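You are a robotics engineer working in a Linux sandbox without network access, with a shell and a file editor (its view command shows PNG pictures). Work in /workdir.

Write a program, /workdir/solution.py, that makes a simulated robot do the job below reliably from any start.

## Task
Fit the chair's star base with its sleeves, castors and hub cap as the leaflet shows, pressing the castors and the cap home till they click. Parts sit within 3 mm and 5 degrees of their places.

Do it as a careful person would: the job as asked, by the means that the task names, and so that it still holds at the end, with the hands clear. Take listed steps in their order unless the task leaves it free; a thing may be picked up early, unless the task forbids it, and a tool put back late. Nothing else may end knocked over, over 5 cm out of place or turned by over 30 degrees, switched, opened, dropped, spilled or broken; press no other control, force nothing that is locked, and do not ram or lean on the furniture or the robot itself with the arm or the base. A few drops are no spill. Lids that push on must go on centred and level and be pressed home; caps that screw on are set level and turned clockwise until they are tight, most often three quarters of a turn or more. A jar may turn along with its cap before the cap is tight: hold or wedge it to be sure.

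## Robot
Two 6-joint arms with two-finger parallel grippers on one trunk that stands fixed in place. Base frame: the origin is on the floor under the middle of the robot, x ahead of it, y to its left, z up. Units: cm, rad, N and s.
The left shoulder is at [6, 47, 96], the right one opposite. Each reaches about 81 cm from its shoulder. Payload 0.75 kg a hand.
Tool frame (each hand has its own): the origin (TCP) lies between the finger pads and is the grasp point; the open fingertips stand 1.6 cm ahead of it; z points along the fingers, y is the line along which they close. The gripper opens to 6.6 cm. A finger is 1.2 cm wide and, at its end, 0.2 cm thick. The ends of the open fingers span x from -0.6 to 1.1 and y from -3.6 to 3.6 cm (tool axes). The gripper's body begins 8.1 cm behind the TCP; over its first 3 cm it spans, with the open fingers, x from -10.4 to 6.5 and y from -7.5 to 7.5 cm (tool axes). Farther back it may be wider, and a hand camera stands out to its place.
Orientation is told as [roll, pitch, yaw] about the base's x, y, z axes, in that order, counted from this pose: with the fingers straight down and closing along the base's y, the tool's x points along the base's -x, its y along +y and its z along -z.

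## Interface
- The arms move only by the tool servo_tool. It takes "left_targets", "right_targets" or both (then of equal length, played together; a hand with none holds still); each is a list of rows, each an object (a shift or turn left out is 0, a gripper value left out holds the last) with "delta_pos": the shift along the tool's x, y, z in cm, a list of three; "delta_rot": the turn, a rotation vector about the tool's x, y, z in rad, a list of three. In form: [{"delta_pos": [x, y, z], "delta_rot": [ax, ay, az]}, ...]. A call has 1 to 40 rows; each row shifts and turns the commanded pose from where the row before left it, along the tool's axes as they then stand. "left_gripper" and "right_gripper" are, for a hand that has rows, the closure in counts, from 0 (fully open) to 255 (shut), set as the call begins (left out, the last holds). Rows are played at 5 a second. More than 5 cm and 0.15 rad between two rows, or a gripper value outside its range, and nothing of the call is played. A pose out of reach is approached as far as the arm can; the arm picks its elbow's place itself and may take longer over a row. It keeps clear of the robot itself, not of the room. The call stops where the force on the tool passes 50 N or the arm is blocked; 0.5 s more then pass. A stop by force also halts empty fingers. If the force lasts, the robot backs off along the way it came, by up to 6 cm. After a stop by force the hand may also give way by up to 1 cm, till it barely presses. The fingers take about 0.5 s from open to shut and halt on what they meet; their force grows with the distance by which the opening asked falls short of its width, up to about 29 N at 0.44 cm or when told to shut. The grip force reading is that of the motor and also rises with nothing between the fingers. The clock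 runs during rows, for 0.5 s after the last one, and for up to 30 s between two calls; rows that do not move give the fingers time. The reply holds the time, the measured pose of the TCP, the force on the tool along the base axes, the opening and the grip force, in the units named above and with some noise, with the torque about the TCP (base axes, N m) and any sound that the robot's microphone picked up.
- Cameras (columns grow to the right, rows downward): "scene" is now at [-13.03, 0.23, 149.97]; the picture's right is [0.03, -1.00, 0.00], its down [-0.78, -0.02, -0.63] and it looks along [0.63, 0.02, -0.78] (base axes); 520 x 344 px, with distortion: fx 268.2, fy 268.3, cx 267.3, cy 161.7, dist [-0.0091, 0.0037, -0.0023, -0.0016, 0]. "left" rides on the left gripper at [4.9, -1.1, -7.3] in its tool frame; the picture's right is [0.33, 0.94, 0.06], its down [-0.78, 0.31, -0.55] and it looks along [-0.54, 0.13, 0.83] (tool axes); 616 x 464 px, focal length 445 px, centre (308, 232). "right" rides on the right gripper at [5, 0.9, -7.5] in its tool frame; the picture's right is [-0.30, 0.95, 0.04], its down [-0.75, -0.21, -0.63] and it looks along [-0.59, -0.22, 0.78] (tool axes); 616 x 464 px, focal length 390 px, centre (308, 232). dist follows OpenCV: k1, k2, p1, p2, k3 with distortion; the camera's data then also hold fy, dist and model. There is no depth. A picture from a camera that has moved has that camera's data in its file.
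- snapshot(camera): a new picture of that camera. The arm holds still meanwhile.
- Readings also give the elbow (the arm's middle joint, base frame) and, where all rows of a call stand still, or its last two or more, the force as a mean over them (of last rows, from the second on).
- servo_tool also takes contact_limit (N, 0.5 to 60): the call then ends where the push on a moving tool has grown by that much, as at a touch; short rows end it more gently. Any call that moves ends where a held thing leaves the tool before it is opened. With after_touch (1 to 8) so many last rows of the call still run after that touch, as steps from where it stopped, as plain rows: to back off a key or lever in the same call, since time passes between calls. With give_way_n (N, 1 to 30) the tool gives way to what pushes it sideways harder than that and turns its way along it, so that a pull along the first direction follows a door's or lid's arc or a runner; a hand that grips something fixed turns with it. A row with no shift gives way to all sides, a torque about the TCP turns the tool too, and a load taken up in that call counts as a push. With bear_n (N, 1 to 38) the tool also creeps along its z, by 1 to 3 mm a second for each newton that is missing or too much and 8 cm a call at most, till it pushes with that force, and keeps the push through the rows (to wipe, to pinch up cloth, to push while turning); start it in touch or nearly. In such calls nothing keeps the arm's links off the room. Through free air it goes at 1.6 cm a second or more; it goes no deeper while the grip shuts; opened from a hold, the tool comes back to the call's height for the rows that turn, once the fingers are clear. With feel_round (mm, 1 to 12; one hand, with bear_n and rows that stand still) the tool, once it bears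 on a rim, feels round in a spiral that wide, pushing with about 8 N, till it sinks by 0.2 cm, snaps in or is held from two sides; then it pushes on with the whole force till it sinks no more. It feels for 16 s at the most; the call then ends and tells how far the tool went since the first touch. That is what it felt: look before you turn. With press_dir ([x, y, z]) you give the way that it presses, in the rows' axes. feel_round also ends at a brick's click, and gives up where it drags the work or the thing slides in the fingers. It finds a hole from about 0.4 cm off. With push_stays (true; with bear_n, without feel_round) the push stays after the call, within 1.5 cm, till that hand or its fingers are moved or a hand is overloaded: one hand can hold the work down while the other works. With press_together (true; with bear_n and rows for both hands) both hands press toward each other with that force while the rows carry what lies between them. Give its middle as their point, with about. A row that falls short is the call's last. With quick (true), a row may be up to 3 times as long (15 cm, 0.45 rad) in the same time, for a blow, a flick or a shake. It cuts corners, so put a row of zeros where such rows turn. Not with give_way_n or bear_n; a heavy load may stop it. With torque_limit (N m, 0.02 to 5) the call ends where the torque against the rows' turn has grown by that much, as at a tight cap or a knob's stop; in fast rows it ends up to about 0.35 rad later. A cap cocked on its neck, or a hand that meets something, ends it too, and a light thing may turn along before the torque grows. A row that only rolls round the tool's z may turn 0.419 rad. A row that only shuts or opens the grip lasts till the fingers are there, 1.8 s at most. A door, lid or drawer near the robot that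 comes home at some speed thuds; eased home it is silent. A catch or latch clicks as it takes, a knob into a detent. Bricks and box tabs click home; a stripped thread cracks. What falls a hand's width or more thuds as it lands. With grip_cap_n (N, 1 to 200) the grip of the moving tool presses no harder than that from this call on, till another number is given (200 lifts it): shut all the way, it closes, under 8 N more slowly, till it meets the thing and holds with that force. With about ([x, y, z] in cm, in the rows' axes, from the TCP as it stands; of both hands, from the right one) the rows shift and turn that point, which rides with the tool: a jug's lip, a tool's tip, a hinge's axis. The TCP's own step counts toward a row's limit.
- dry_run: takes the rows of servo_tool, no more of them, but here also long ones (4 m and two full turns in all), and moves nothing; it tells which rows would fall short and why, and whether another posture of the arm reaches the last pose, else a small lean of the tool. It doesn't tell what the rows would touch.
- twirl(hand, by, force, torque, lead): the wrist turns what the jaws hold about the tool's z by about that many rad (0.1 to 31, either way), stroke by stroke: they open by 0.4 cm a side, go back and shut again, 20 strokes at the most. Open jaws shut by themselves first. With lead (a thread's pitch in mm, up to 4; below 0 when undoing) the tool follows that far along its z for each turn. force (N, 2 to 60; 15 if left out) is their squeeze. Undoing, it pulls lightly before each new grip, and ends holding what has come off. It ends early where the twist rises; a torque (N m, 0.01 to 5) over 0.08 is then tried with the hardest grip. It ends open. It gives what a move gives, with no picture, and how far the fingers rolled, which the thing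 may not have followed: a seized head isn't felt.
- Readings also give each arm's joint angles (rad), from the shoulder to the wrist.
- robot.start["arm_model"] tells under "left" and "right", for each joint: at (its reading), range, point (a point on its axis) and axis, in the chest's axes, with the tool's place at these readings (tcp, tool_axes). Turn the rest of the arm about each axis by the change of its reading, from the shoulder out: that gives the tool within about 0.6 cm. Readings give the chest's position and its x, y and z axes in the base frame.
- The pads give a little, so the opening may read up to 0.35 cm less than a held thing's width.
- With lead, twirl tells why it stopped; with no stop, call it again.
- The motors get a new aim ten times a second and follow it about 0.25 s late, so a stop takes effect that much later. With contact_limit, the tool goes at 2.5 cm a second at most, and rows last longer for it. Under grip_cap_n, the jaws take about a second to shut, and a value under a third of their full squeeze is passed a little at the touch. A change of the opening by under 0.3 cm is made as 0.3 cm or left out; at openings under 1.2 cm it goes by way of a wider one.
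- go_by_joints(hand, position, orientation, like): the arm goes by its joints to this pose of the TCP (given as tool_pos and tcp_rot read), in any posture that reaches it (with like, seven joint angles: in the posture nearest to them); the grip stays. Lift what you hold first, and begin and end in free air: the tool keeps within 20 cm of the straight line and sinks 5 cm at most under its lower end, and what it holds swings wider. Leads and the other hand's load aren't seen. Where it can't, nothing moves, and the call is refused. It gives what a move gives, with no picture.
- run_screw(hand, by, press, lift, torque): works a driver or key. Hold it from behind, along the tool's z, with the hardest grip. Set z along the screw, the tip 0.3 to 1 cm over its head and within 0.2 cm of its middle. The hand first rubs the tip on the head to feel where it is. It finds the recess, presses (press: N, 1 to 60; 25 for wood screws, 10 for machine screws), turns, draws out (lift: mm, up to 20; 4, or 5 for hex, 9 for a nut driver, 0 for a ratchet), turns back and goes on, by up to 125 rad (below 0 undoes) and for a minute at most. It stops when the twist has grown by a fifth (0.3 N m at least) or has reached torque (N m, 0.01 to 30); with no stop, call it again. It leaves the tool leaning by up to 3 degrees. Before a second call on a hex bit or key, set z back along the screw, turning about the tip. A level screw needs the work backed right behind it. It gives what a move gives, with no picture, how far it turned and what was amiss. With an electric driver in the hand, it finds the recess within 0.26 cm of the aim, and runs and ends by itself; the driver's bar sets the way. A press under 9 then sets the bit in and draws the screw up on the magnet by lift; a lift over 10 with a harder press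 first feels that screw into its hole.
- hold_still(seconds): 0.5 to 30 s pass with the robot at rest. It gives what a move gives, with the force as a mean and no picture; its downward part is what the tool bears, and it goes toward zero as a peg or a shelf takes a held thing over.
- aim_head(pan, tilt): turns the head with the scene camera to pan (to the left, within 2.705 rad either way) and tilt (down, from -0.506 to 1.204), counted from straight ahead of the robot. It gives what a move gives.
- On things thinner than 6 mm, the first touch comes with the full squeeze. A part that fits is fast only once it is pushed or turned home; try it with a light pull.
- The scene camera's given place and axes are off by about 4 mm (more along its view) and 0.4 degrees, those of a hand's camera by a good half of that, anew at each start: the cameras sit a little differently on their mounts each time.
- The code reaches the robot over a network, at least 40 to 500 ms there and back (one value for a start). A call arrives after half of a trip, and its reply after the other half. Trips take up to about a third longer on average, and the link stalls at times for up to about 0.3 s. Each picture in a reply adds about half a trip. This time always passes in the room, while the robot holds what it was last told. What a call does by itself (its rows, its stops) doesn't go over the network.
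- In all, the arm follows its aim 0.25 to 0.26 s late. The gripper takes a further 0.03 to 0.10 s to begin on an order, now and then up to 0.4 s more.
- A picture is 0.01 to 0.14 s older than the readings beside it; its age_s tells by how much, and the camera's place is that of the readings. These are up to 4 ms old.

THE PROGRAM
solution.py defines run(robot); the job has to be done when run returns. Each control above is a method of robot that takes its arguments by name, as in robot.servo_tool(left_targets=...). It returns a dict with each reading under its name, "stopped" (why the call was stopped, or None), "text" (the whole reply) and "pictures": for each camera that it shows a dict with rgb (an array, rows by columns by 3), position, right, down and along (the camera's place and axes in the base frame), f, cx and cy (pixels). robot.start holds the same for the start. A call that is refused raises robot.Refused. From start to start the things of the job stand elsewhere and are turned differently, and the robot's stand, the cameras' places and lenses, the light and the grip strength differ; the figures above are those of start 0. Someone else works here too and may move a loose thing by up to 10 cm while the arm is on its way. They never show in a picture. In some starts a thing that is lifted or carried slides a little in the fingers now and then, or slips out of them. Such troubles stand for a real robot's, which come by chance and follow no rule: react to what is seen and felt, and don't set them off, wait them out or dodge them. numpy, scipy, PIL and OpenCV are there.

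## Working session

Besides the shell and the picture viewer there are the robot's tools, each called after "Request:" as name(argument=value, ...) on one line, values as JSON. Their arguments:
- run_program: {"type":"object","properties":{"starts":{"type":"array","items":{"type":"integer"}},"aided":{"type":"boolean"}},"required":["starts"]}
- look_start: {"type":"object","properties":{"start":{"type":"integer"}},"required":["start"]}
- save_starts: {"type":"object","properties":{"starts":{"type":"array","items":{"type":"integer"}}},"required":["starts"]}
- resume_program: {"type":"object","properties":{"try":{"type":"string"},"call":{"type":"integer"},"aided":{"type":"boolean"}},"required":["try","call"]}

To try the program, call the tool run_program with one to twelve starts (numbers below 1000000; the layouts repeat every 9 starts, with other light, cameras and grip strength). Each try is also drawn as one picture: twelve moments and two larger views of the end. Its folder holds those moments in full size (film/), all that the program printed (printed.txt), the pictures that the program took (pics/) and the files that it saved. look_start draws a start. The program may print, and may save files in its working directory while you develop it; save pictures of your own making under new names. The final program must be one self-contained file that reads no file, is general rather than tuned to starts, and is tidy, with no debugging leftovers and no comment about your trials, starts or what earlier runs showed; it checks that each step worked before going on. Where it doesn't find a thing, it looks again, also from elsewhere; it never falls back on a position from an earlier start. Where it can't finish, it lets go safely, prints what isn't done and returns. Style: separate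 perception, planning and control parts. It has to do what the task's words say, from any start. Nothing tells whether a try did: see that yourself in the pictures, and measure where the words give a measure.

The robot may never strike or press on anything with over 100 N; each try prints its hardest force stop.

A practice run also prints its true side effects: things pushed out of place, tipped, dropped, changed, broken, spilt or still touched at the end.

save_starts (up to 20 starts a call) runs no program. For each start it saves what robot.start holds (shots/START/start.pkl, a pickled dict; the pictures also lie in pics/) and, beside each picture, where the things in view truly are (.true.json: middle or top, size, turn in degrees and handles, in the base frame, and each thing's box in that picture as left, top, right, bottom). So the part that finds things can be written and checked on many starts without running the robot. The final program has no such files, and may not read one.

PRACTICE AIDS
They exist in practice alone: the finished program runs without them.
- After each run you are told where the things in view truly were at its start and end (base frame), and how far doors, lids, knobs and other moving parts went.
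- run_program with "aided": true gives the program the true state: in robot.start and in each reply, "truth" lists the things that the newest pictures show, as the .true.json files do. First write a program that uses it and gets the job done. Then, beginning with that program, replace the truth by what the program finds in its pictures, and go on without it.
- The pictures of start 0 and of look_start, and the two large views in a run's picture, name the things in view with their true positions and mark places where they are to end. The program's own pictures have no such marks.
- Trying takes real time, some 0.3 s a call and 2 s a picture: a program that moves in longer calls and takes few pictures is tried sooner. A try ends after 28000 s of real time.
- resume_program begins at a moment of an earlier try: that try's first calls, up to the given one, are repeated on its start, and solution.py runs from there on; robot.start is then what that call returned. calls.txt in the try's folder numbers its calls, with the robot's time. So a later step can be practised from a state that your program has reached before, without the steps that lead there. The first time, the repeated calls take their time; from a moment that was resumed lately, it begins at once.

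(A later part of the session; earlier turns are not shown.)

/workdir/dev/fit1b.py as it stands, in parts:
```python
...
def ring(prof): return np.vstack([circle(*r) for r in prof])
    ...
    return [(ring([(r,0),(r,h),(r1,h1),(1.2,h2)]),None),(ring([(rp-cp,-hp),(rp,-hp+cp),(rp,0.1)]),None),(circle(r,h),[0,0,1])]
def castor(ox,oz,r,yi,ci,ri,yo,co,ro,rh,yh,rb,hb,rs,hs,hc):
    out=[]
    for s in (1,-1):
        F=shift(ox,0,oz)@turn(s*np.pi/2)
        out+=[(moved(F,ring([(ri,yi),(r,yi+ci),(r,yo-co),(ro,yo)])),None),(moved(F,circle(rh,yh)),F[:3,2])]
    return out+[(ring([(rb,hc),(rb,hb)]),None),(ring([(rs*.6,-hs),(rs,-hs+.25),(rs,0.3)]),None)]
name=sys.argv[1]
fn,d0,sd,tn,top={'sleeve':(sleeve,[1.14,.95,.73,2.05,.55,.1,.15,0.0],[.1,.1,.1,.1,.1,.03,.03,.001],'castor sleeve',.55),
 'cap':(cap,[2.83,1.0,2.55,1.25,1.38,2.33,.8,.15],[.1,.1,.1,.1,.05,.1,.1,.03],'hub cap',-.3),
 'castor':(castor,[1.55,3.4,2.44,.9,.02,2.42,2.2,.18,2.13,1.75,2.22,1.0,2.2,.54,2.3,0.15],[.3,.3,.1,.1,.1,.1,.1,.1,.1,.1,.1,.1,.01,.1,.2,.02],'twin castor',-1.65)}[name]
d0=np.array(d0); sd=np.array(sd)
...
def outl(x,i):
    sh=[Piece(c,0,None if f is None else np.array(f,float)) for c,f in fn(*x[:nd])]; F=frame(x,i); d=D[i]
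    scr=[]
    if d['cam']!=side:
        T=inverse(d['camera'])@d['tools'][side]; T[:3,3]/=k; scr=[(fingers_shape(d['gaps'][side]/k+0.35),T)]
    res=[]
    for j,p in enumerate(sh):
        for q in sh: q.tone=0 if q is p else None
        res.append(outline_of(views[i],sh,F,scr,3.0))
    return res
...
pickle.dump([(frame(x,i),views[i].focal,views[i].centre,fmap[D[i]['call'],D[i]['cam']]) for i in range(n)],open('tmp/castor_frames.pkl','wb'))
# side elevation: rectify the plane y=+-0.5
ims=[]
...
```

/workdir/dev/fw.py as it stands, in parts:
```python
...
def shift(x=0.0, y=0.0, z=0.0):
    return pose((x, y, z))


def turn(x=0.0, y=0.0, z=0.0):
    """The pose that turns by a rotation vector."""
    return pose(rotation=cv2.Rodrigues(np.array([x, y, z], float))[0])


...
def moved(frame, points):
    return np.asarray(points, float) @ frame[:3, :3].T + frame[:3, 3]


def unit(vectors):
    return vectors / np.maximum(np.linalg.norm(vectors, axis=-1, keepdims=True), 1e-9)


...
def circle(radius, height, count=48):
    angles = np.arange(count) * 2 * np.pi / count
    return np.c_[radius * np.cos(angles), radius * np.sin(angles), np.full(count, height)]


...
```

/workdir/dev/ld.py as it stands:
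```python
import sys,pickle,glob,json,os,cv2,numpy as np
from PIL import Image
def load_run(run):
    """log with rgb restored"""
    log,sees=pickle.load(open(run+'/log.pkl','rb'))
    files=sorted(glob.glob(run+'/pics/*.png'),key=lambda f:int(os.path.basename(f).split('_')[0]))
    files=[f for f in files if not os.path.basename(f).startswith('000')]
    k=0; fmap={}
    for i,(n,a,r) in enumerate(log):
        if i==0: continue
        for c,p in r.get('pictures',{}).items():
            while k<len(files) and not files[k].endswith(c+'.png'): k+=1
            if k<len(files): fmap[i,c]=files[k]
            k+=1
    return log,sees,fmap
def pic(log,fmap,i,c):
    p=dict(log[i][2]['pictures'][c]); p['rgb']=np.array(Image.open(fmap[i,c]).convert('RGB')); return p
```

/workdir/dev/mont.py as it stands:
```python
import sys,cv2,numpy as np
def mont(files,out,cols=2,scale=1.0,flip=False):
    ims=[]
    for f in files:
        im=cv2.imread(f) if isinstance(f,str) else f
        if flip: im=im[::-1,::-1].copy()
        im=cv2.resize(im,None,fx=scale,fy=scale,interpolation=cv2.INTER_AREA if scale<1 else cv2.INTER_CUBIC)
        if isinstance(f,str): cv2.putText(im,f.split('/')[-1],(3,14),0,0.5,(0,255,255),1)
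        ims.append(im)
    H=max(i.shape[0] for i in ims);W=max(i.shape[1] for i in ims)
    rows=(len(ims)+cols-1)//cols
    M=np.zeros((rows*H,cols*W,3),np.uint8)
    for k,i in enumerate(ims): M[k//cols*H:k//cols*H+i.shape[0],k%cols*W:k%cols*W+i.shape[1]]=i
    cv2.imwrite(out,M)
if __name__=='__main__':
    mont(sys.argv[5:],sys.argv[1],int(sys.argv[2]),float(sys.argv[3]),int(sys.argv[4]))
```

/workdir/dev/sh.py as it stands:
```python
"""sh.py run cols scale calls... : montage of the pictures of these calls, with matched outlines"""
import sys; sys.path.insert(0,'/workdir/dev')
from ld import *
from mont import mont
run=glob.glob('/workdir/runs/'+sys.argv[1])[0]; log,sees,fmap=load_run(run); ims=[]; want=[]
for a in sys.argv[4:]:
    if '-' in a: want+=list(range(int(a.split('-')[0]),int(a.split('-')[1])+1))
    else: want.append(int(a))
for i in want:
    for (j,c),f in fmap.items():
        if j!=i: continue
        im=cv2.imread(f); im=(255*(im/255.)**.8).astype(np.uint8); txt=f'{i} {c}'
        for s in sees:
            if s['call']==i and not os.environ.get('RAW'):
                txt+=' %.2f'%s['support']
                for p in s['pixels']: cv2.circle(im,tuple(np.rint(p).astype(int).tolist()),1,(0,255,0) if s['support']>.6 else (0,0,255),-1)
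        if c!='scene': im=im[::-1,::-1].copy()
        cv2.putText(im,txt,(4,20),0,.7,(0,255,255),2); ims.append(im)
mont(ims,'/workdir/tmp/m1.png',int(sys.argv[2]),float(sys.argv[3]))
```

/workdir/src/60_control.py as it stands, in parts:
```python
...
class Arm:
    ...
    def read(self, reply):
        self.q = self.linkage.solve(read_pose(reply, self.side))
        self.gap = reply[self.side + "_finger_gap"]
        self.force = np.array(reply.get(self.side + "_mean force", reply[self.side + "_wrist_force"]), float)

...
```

View /workdir/runs/011_start1/film.png

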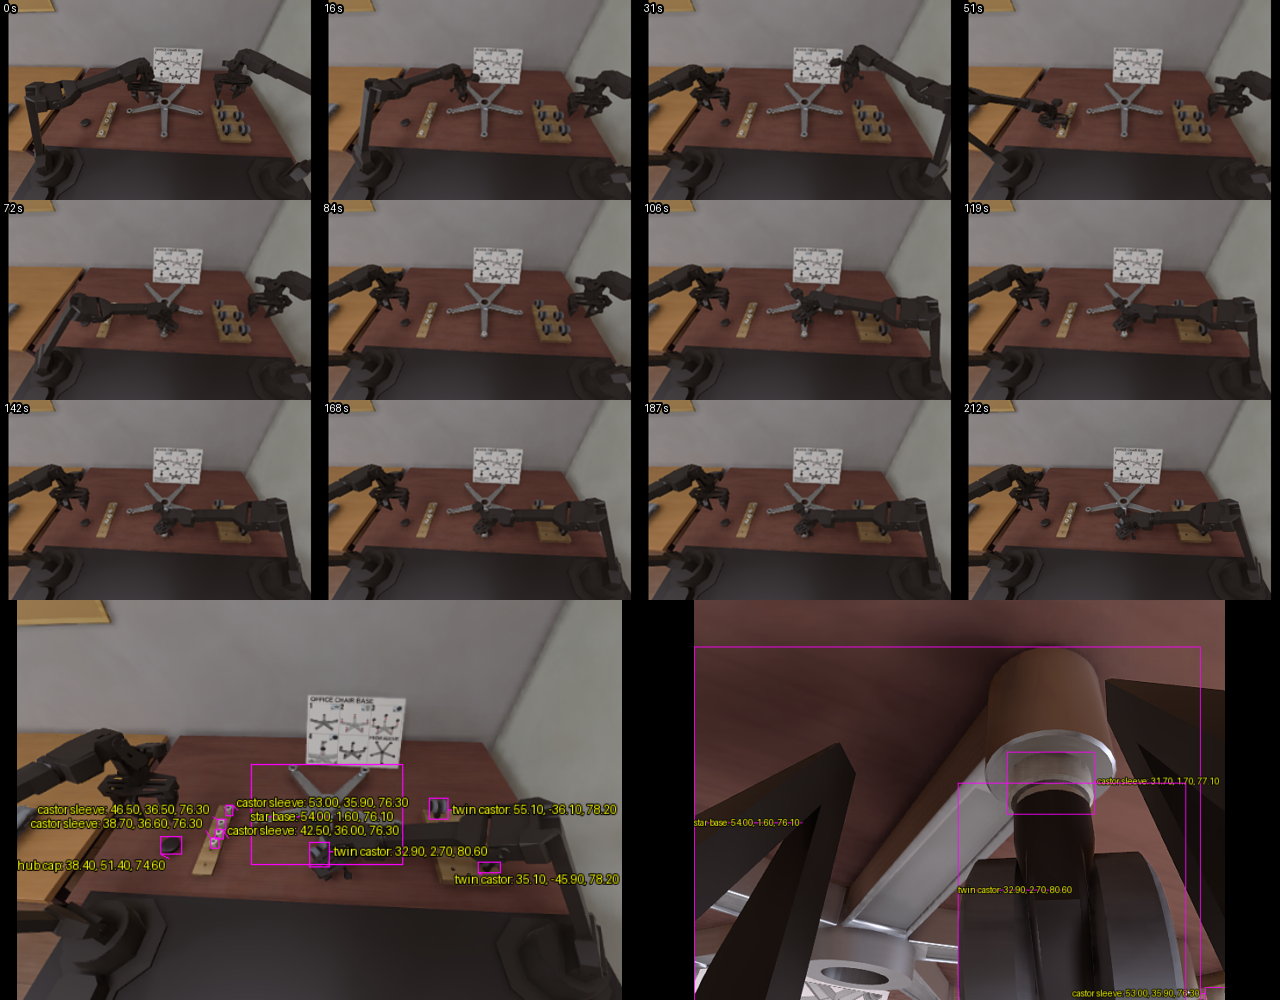

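```bash
cd /workdir
python3 - <<'E'
s=open('dev/fit1b.py').read()
a=s.index('def castor('); b=s.index('name=sys.argv')
s=s[:a]+'''def castor(ox,oz,r,yi,yo,co,ro,rh,yh,rb,hc,w,x0,z0,x1,z1,x2,z2,hs):
    out=[]
    for s in (1,-1):
        F=shift(ox,0,oz)@turn(s*np.pi/2)
        out+=[(moved(F,ring([(r,yi),(r,yo-co),(ro,yo)])),None),(moved(F,circle(rh,yh)),F[:3,2])]
    quad=lambda a,b:(np.array([(x,y,z) for x,z in (a,b) for y in (-w,w)]),unit(np.array([a[1]-b[1],0,b[0]-a[0]])))
    return out+[(ring([(rb,hc),(rb,2.2)]),None),quad((x0,z0),(x1,z1)),quad((x1,z1),(x2,z2)),(ring([(.33,-hs),(.55,-hs+.25),(.55,0.3)]),None),
      (np.array([(x,y,z) for x,z in ((-.9,1),(x0,z0),(x1,z1),(x2,z2),(3.4,2.2),(1.5,1)) for y in (-w,w)]),None)]
'''+s[b:]
a=s.index("'castor':(castor,"); b=s.index(",'twin castor'")
s=s[:a]+"'castor':(castor,[1.5,3.4,2.44,.91,2.19,.17,2.12,1.743,2.218,1.01,.13,.5,-.9,3.2,1.35,4.85,3.3,4.05,2.3],[.1]*10+[.01]+[.1]*8"+s[b:]
s=s.replace("for j,p in enumerate(sh):","for j,p in enumerate(sh[:-1] if d['cam']!=side else sh[:-2]):")
s=s[:s.index('# side elevation')]
open('dev/fit1c.py','w').write(s)
E
python3 dev/fit1c.py castor
```

```text
0 [1.533, 3.434, 2.434, 0.887, 2.181, 0.15, 2.082, 1.754, 2.219, 0.998, 0.133, 0.565, -0.953, 2.98, 1.533, 4.727, 3.421, 4.076, 2.318]
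1 [1.514, 3.43, 2.438, 0.898, 2.189, 0.161, 2.083, 1.748, 2.214, 1.001, 0.135, 0.571, -0.926, 2.79, 1.52, 4.776, 3.381, 4.107, 2.32]
2 [1.506, 3.429, 2.439, 0.902, 2.189, 0.162, 2.089, 1.747, 2.21, 1.0, 0.136, 0.571, -0.882, 2.619, 1.479, 4.822, 3.36, 4.12, 2.328]
3 [1.499, 3.431, 2.44, 0.908, 2.189, 0.166, 2.105, 1.746, 2.211, 1.001, 0.136, 0.572, -0.876, 2.563, 1.466, 4.833, 3.348, 4.13, 2.327]
4 [1.5, 3.43, 2.442, 0.914, 2.194, 0.172, 2.108, 1.747, 2.212, 1.001, 0.136, 0.573, -0.877, 2.54, 1.473, 4.824, 3.355, 4.124, 2.328]
5 [1.499, 3.43, 2.443, 0.917, 2.197, 0.176, 2.112, 1.746, 2.215, 1.002, 0.137, 0.573, -0.873, 2.525, 1.476, 4.819, 3.36, 4.119, 2.331]
('ox', 'oz', 'r', 'yi', 'yo', 'co', 'ro', 'rh', 'yh', 'rb', 'hc', 'w', 'x0', 'z0', 'x1', 'z1', 'x2', 'z2', 'hs')
rest [ 33.35 -36.21  76.47] [-0.11  4.    0.04] truth [ 35.  -36.2  78.2] k 1.0315270387740076
held [ 2.24 -0.03  4.25] [ 0.09  4.09 -0.02] other [ 0.02 -0.07 -0.06 -0.    0.01 -0.  ]
```

View /workdir/tmp/fit_castor.png

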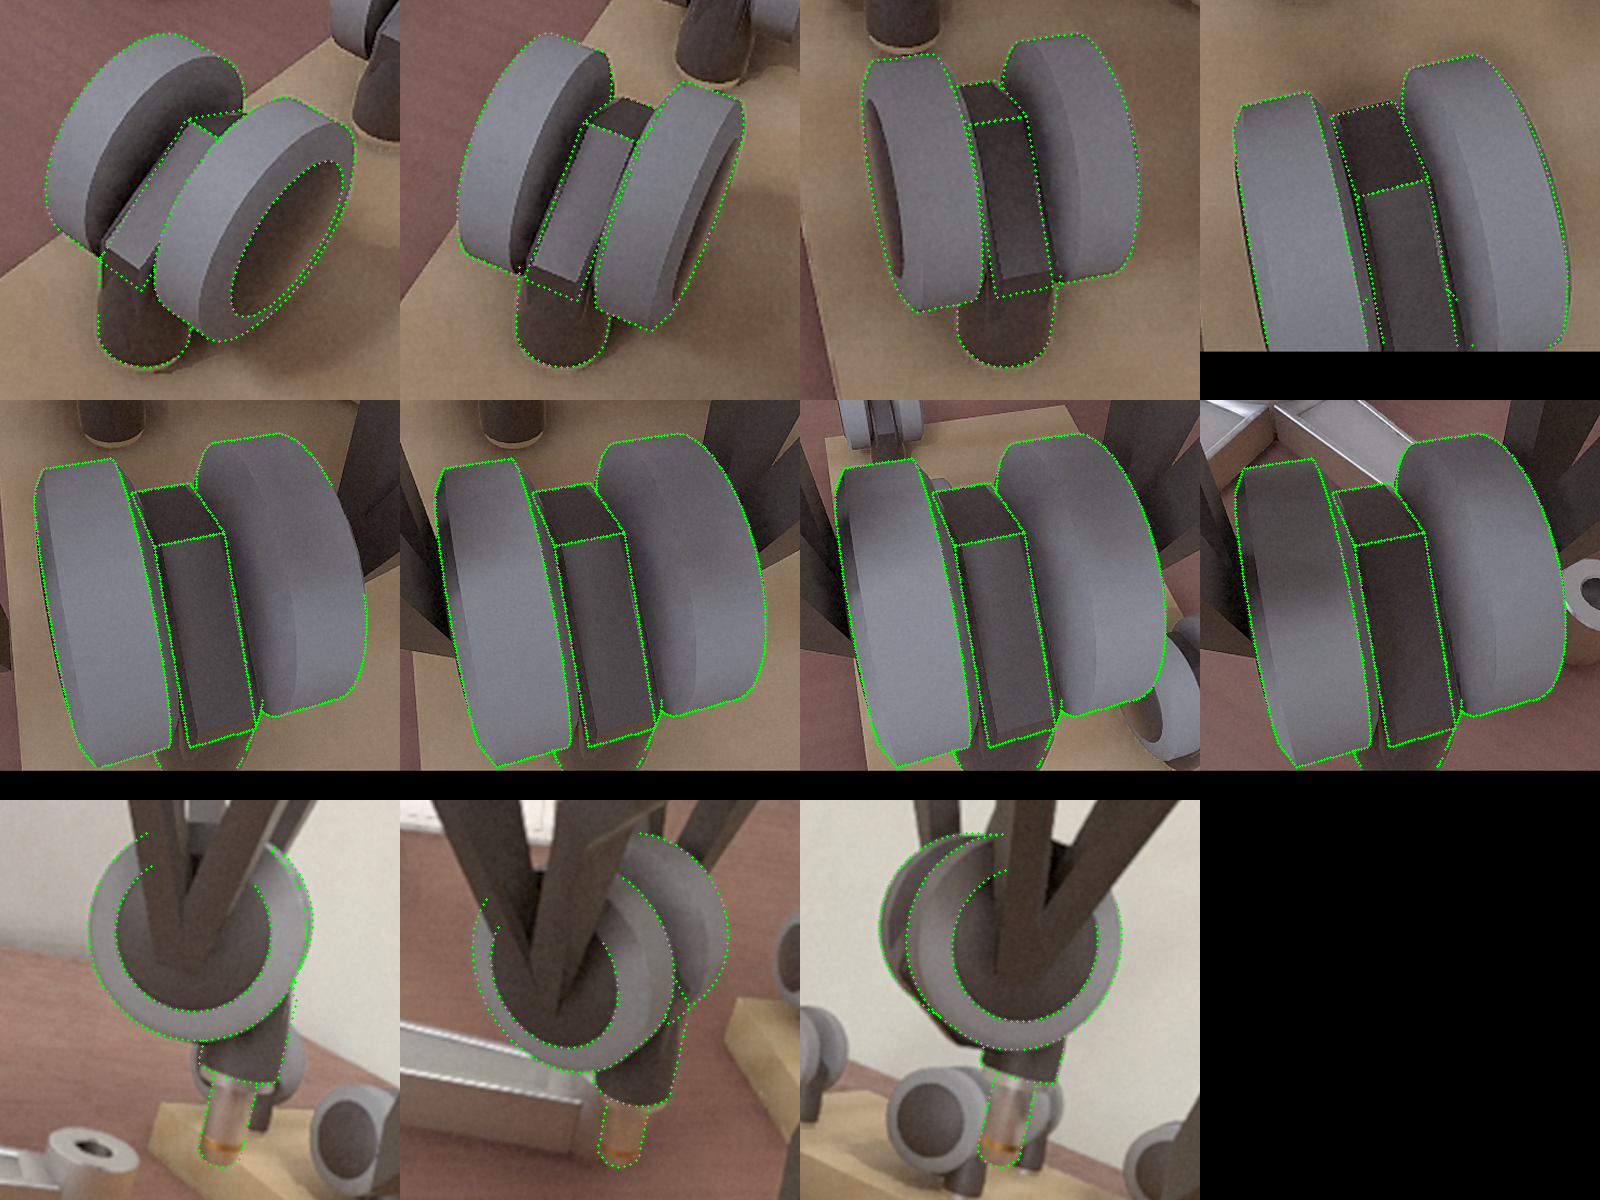

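```bash
cd /workdir; python3 - <<'E'
import json,glob,numpy as np,cv2,sys
sys.path.insert(0,'dev')
from mont import mont
ims=[]
for s in sorted(range(58),key=lambda s:(s%9,s)):
    f=glob.glob(f'shots/{s}/pics/*scene*.true.json')
    if not f: continue
    T=json.load(open(f[0])); T=T if isinstance(T,list) else T.get('things',T)
    z=[t['foot_top_z'][0] for t in T if 'star' in t['name']][0]
    g=lambda n:[t for t in T if n in t['name']]
    if s<27: print(s,'sl',[(round(t['foot_top_z'][0]-z,1),t['tilt']) for t in g('sleeve')],'ca',[(round(t['centre'][2]-z,1),t['tilt'],t['yaw']) for t in g('twin')][:3],'cap',[(t['centre'][:2],round(t['foot_top_z'][0]-z,1),t['tilt']) for t in g('cap')])
    if s%9 in(3,4,5,2) and s<30:
        k=[k for k in T[0] if 'box' in k][0]; b=np.array([t[k] for t in g('sleeve')+g('cap')]); im=cv2.imread(f[0].replace('.true.json','.png')); c=(b[:,:2].min(0)+b[:,2:].max(0))/2; h=(b[:,2:].max(0)-b[:,:2].min(0)).max()*.65; sc=190/h
        im=cv2.warpAffine(im,np.array([[sc,0,190-sc*c[0]],[0,sc,190-sc*c[1]]]),(380,380),flags=cv2.INTER_CUBIC); cv2.putText(im,str(s),(3,20),0,.7,(0,255,255),2); ims.append(im)
mont(ims,'tmp/m1.png',4)
E
```

```text
0 sl [(1.1, 0), (1.1, 0), (1.1, 0), (1.1, 0), (1.1, 0)] ca [(4.5, 4, 2.0), (4.5, 4, 2.0), (4.5, 4, 2.0)] cap [([40.2, 62.0], 0.0, 0)]
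9 sl [(1.1, 0), (1.1, 0), (1.1, 0), (1.1, 0), (1.1, 0)] ca [(4.5, 4, 2.0), (4.5, 4, 2.0), (4.5, 4, 2.0)] cap [([40.2, 62.0], 0.0, 0)]
18 sl [(1.1, 0), (1.1, 0), (1.1, 0), (1.1, 0), (1.1, 0)] ca [(4.5, 4, 2.0), (4.5, 4, 2.0), (4.5, 4, 2.0)] cap [([40.2, 62.0], 0.0, 0)]
1 sl [(1.2, 0), (1.2, 0), (1.2, 0), (1.2, 0), (1.2, 0)] ca [(4.7, 4, 0.0), (4.7, 4, 0.0), (4.7, 4, 0.0)] cap [([38.4, 51.4], 0.0, 0)]
10 sl [(1.2, 0), (1.2, 0), (1.2, 0), (1.2, 0), (1.2, 0)] ca [(4.7, 4, 0.0), (4.7, 4, 0.0), (4.7, 4, 0.0)] cap [([38.4, 51.4], 0.0, 0)]
19 sl [(1.2, 0), (1.2, 0), (1.2, 0), (1.2, 0), (1.2, 0)] ca [(4.7, 4, 0.0), (4.7, 4, 0.0), (4.7, 4, 0.0)] cap [([38.4, 51.4], 0.0, 0)]
2 sl [(1.2, 0), (1.2, 0), (1.2, 0), (1.2, 0), (1.2, 0)] ca [(4.6, 4, 6.0), (4.6, 4, 6.0), (4.6, 4, 6.0)] cap [([29.8, 49.5], 0.0, 0)]
11 sl [(1.2, 0), (1.2, 0), (1.2, 0), (1.2, 0), (1.2, 0)] ca [(4.6, 4, 6.0), (4.6, 4, 6.0), (4.6, 4, 6.0)] cap [([29.8, 49.5], 0.0, 0)]
20 sl [(1.2, 0), (1.2, 0), (1.2, 0), (1.2, 0), (1.2, 0)] ca [(4.6, 4, 6.0), (4.6, 4, 6.0), (4.6, 4, 6.0)] cap [([29.8, 49.5], 0.0, 0)]
3 sl [(1.2, 0), (1.2, 0), (1.2, 0), (1.2, 0), (1.2, 0)] ca [(4.4, 4, -5.0), (4.4, 4, -5.0), (4.4, 4, -5.0)] cap [([51.6, 40.7], 0.0, 0)]
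12 sl [(1.2, 0), (1.2, 0), (1.2, 0), (1.2, 0), (1.2, 0)] ca [(4.4, 4, -5.0), (4.4, 4, -5.0), (4.4, 4, -5.0)] cap [([51.6, 40.7], 0.0, 0)]
21 sl [(1.2, 0), (1.2, 0), (1.2, 0), (1.2, 0), (1.2, 0)] ca [(4.4, 4, -5.0), (4.4, 4, -5.0), (4.4, 4, -5.0)] cap [([51.6, 40.7], 0.0, 0)]
4 sl [(1.1, 0), (1.1, 0), (1.1, 0), (1.1, 0), (1.1, 0)] ca [(4.4, 4, -5.0), (4.4, 4, -5.0), (4.4, 4, -5.0)] cap [([52.5, 39.3], -0.1, 0)]
13 sl [(1.1, 0), (1.1, 0), (1.1, 0), (1.1, 0), (1.1, 0)] ca [(4.4, 4, -5.0), (4.4, 4, -5.0), (4.4, 4, -5.0)] cap [([52.5, 39.3], -0.1, 0)]
22 sl [(1.1, 0), (1.1, 0), (1.1, 0), (1.1, 0), (1.1, 0)] ca [(4.4, 4, -5.0), (4.4, 4, -5.0), (4.4, 4, -5.0)] cap [([52.5, 39.3], -0.1, 0)]
5 sl [(1.2, 0), (1.2, 0), (1.2, 0), (1.2, 0), (1.2, 0)] ca [(4.6, 4, -2.0), (4.6, 4, -2.0), (4.6, 4, -2.0)] cap [([58.1, 47.2], 0.0, 0)]
14 sl [(1.2, 0), (1.2, 0), (1.2, 0), (1.2, 0), (1.2, 0)] ca [(4.6, 4, -2.0), (4.6, 4, -2.0), (4.6, 4, -2.0)] cap [([58.1, 47.2], 0.0, 0)]
23 sl [(1.2, 0), (1.2, 0), (1.2, 0), (1.2, 0), (1.2, 0)] ca [(4.6, 4, -2.0), (4.6, 4, -2.0), (4.6, 4, -2.0)] cap [([58.1, 47.2], 0.0, 0)]
6 sl [(1.2, 0), (1.2, 0), (1.2, 0), (1.2, 0), (1.2, 0)] ca [(4.8, 4, 5.0), (4.8, 4, 5.0), (4.8, 4, 5.0)] cap [([53.5, 45.3], 0.0, 0)]
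15 sl [(1.2, 0), (1.2, 0), (1.2, 0), (1.2, 0), (1.2, 0)] ca [(4.8, 4, 5.0), (4.8, 4, 5.0), (4.8, 4, 5.0)] cap [([53.5, 45.3], 0.0, 0)]
24 sl [(1.2, 0), (1.2, 0), (1.2, 0), (1.2, 0), (1.2, 0)] ca [(4.8, 4, 5.0), (4.8, 4, 5.0), (4.8, 4, 5.0)] cap [([53.5, 45.3], 0.0, 0)]
7 sl [(1.2, 0), (1.2, 0), (1.2, 0), (1.2, 0), (1.2, 0)] ca [(4.6, 4, -3.0), (4.6, 4, -3.0), (4.6, 4, -3.0)] cap [([68.3, 52.0], 0.0, 0)]
16 sl [(1.2, 0), (1.2, 0), (1.2, 0), (1.2, 0), (1.2, 0)] ca [(4.6, 4, -3.0), (4.6, 4, -3.0), (4.6, 4, -3.0)] cap [([68.3, 52.0], 0.0, 0)]
25 sl [(1.2, 0), (1.2, 0), (1.2, 0), (1.2, 0), (1.2, 0)] ca [(4.6, 4, -3.0), (4.6, 4, -3.0), (4.6, 4, -3.0)] cap [([68.3, 52.0], 0.0, 0)]
8 sl [(1.2, 0), (1.2, 0), (1.2, 0), (1.2, 0), (1.2, 0)] ca [(4.6, 4, -1.0), (4.6, 4, -1.0), (4.6, 4, -1.0)] cap [([47.1, 58.3], 0.0, 0)]
17 sl [(1.2, 0), (1.2, 0), (1.2, 0), (1.2, 0), (1.2, 0)] ca [(4.6, 4, -1.0), (4.6, 4, -1.0), (4.6, 4, -1.0)] cap [([47.1, 58.3], 0.0, 0)]
26 sl [(1.2, 0), (1.2, 0), (1.2, 0), (1.2, 0), (1.2, 0)] ca [(4.6, 4, -1.0), (4.6, 4, -1.0), (4.6, 4, -1.0)] cap [([47.1, 58.3], 0.0, 0)]
```

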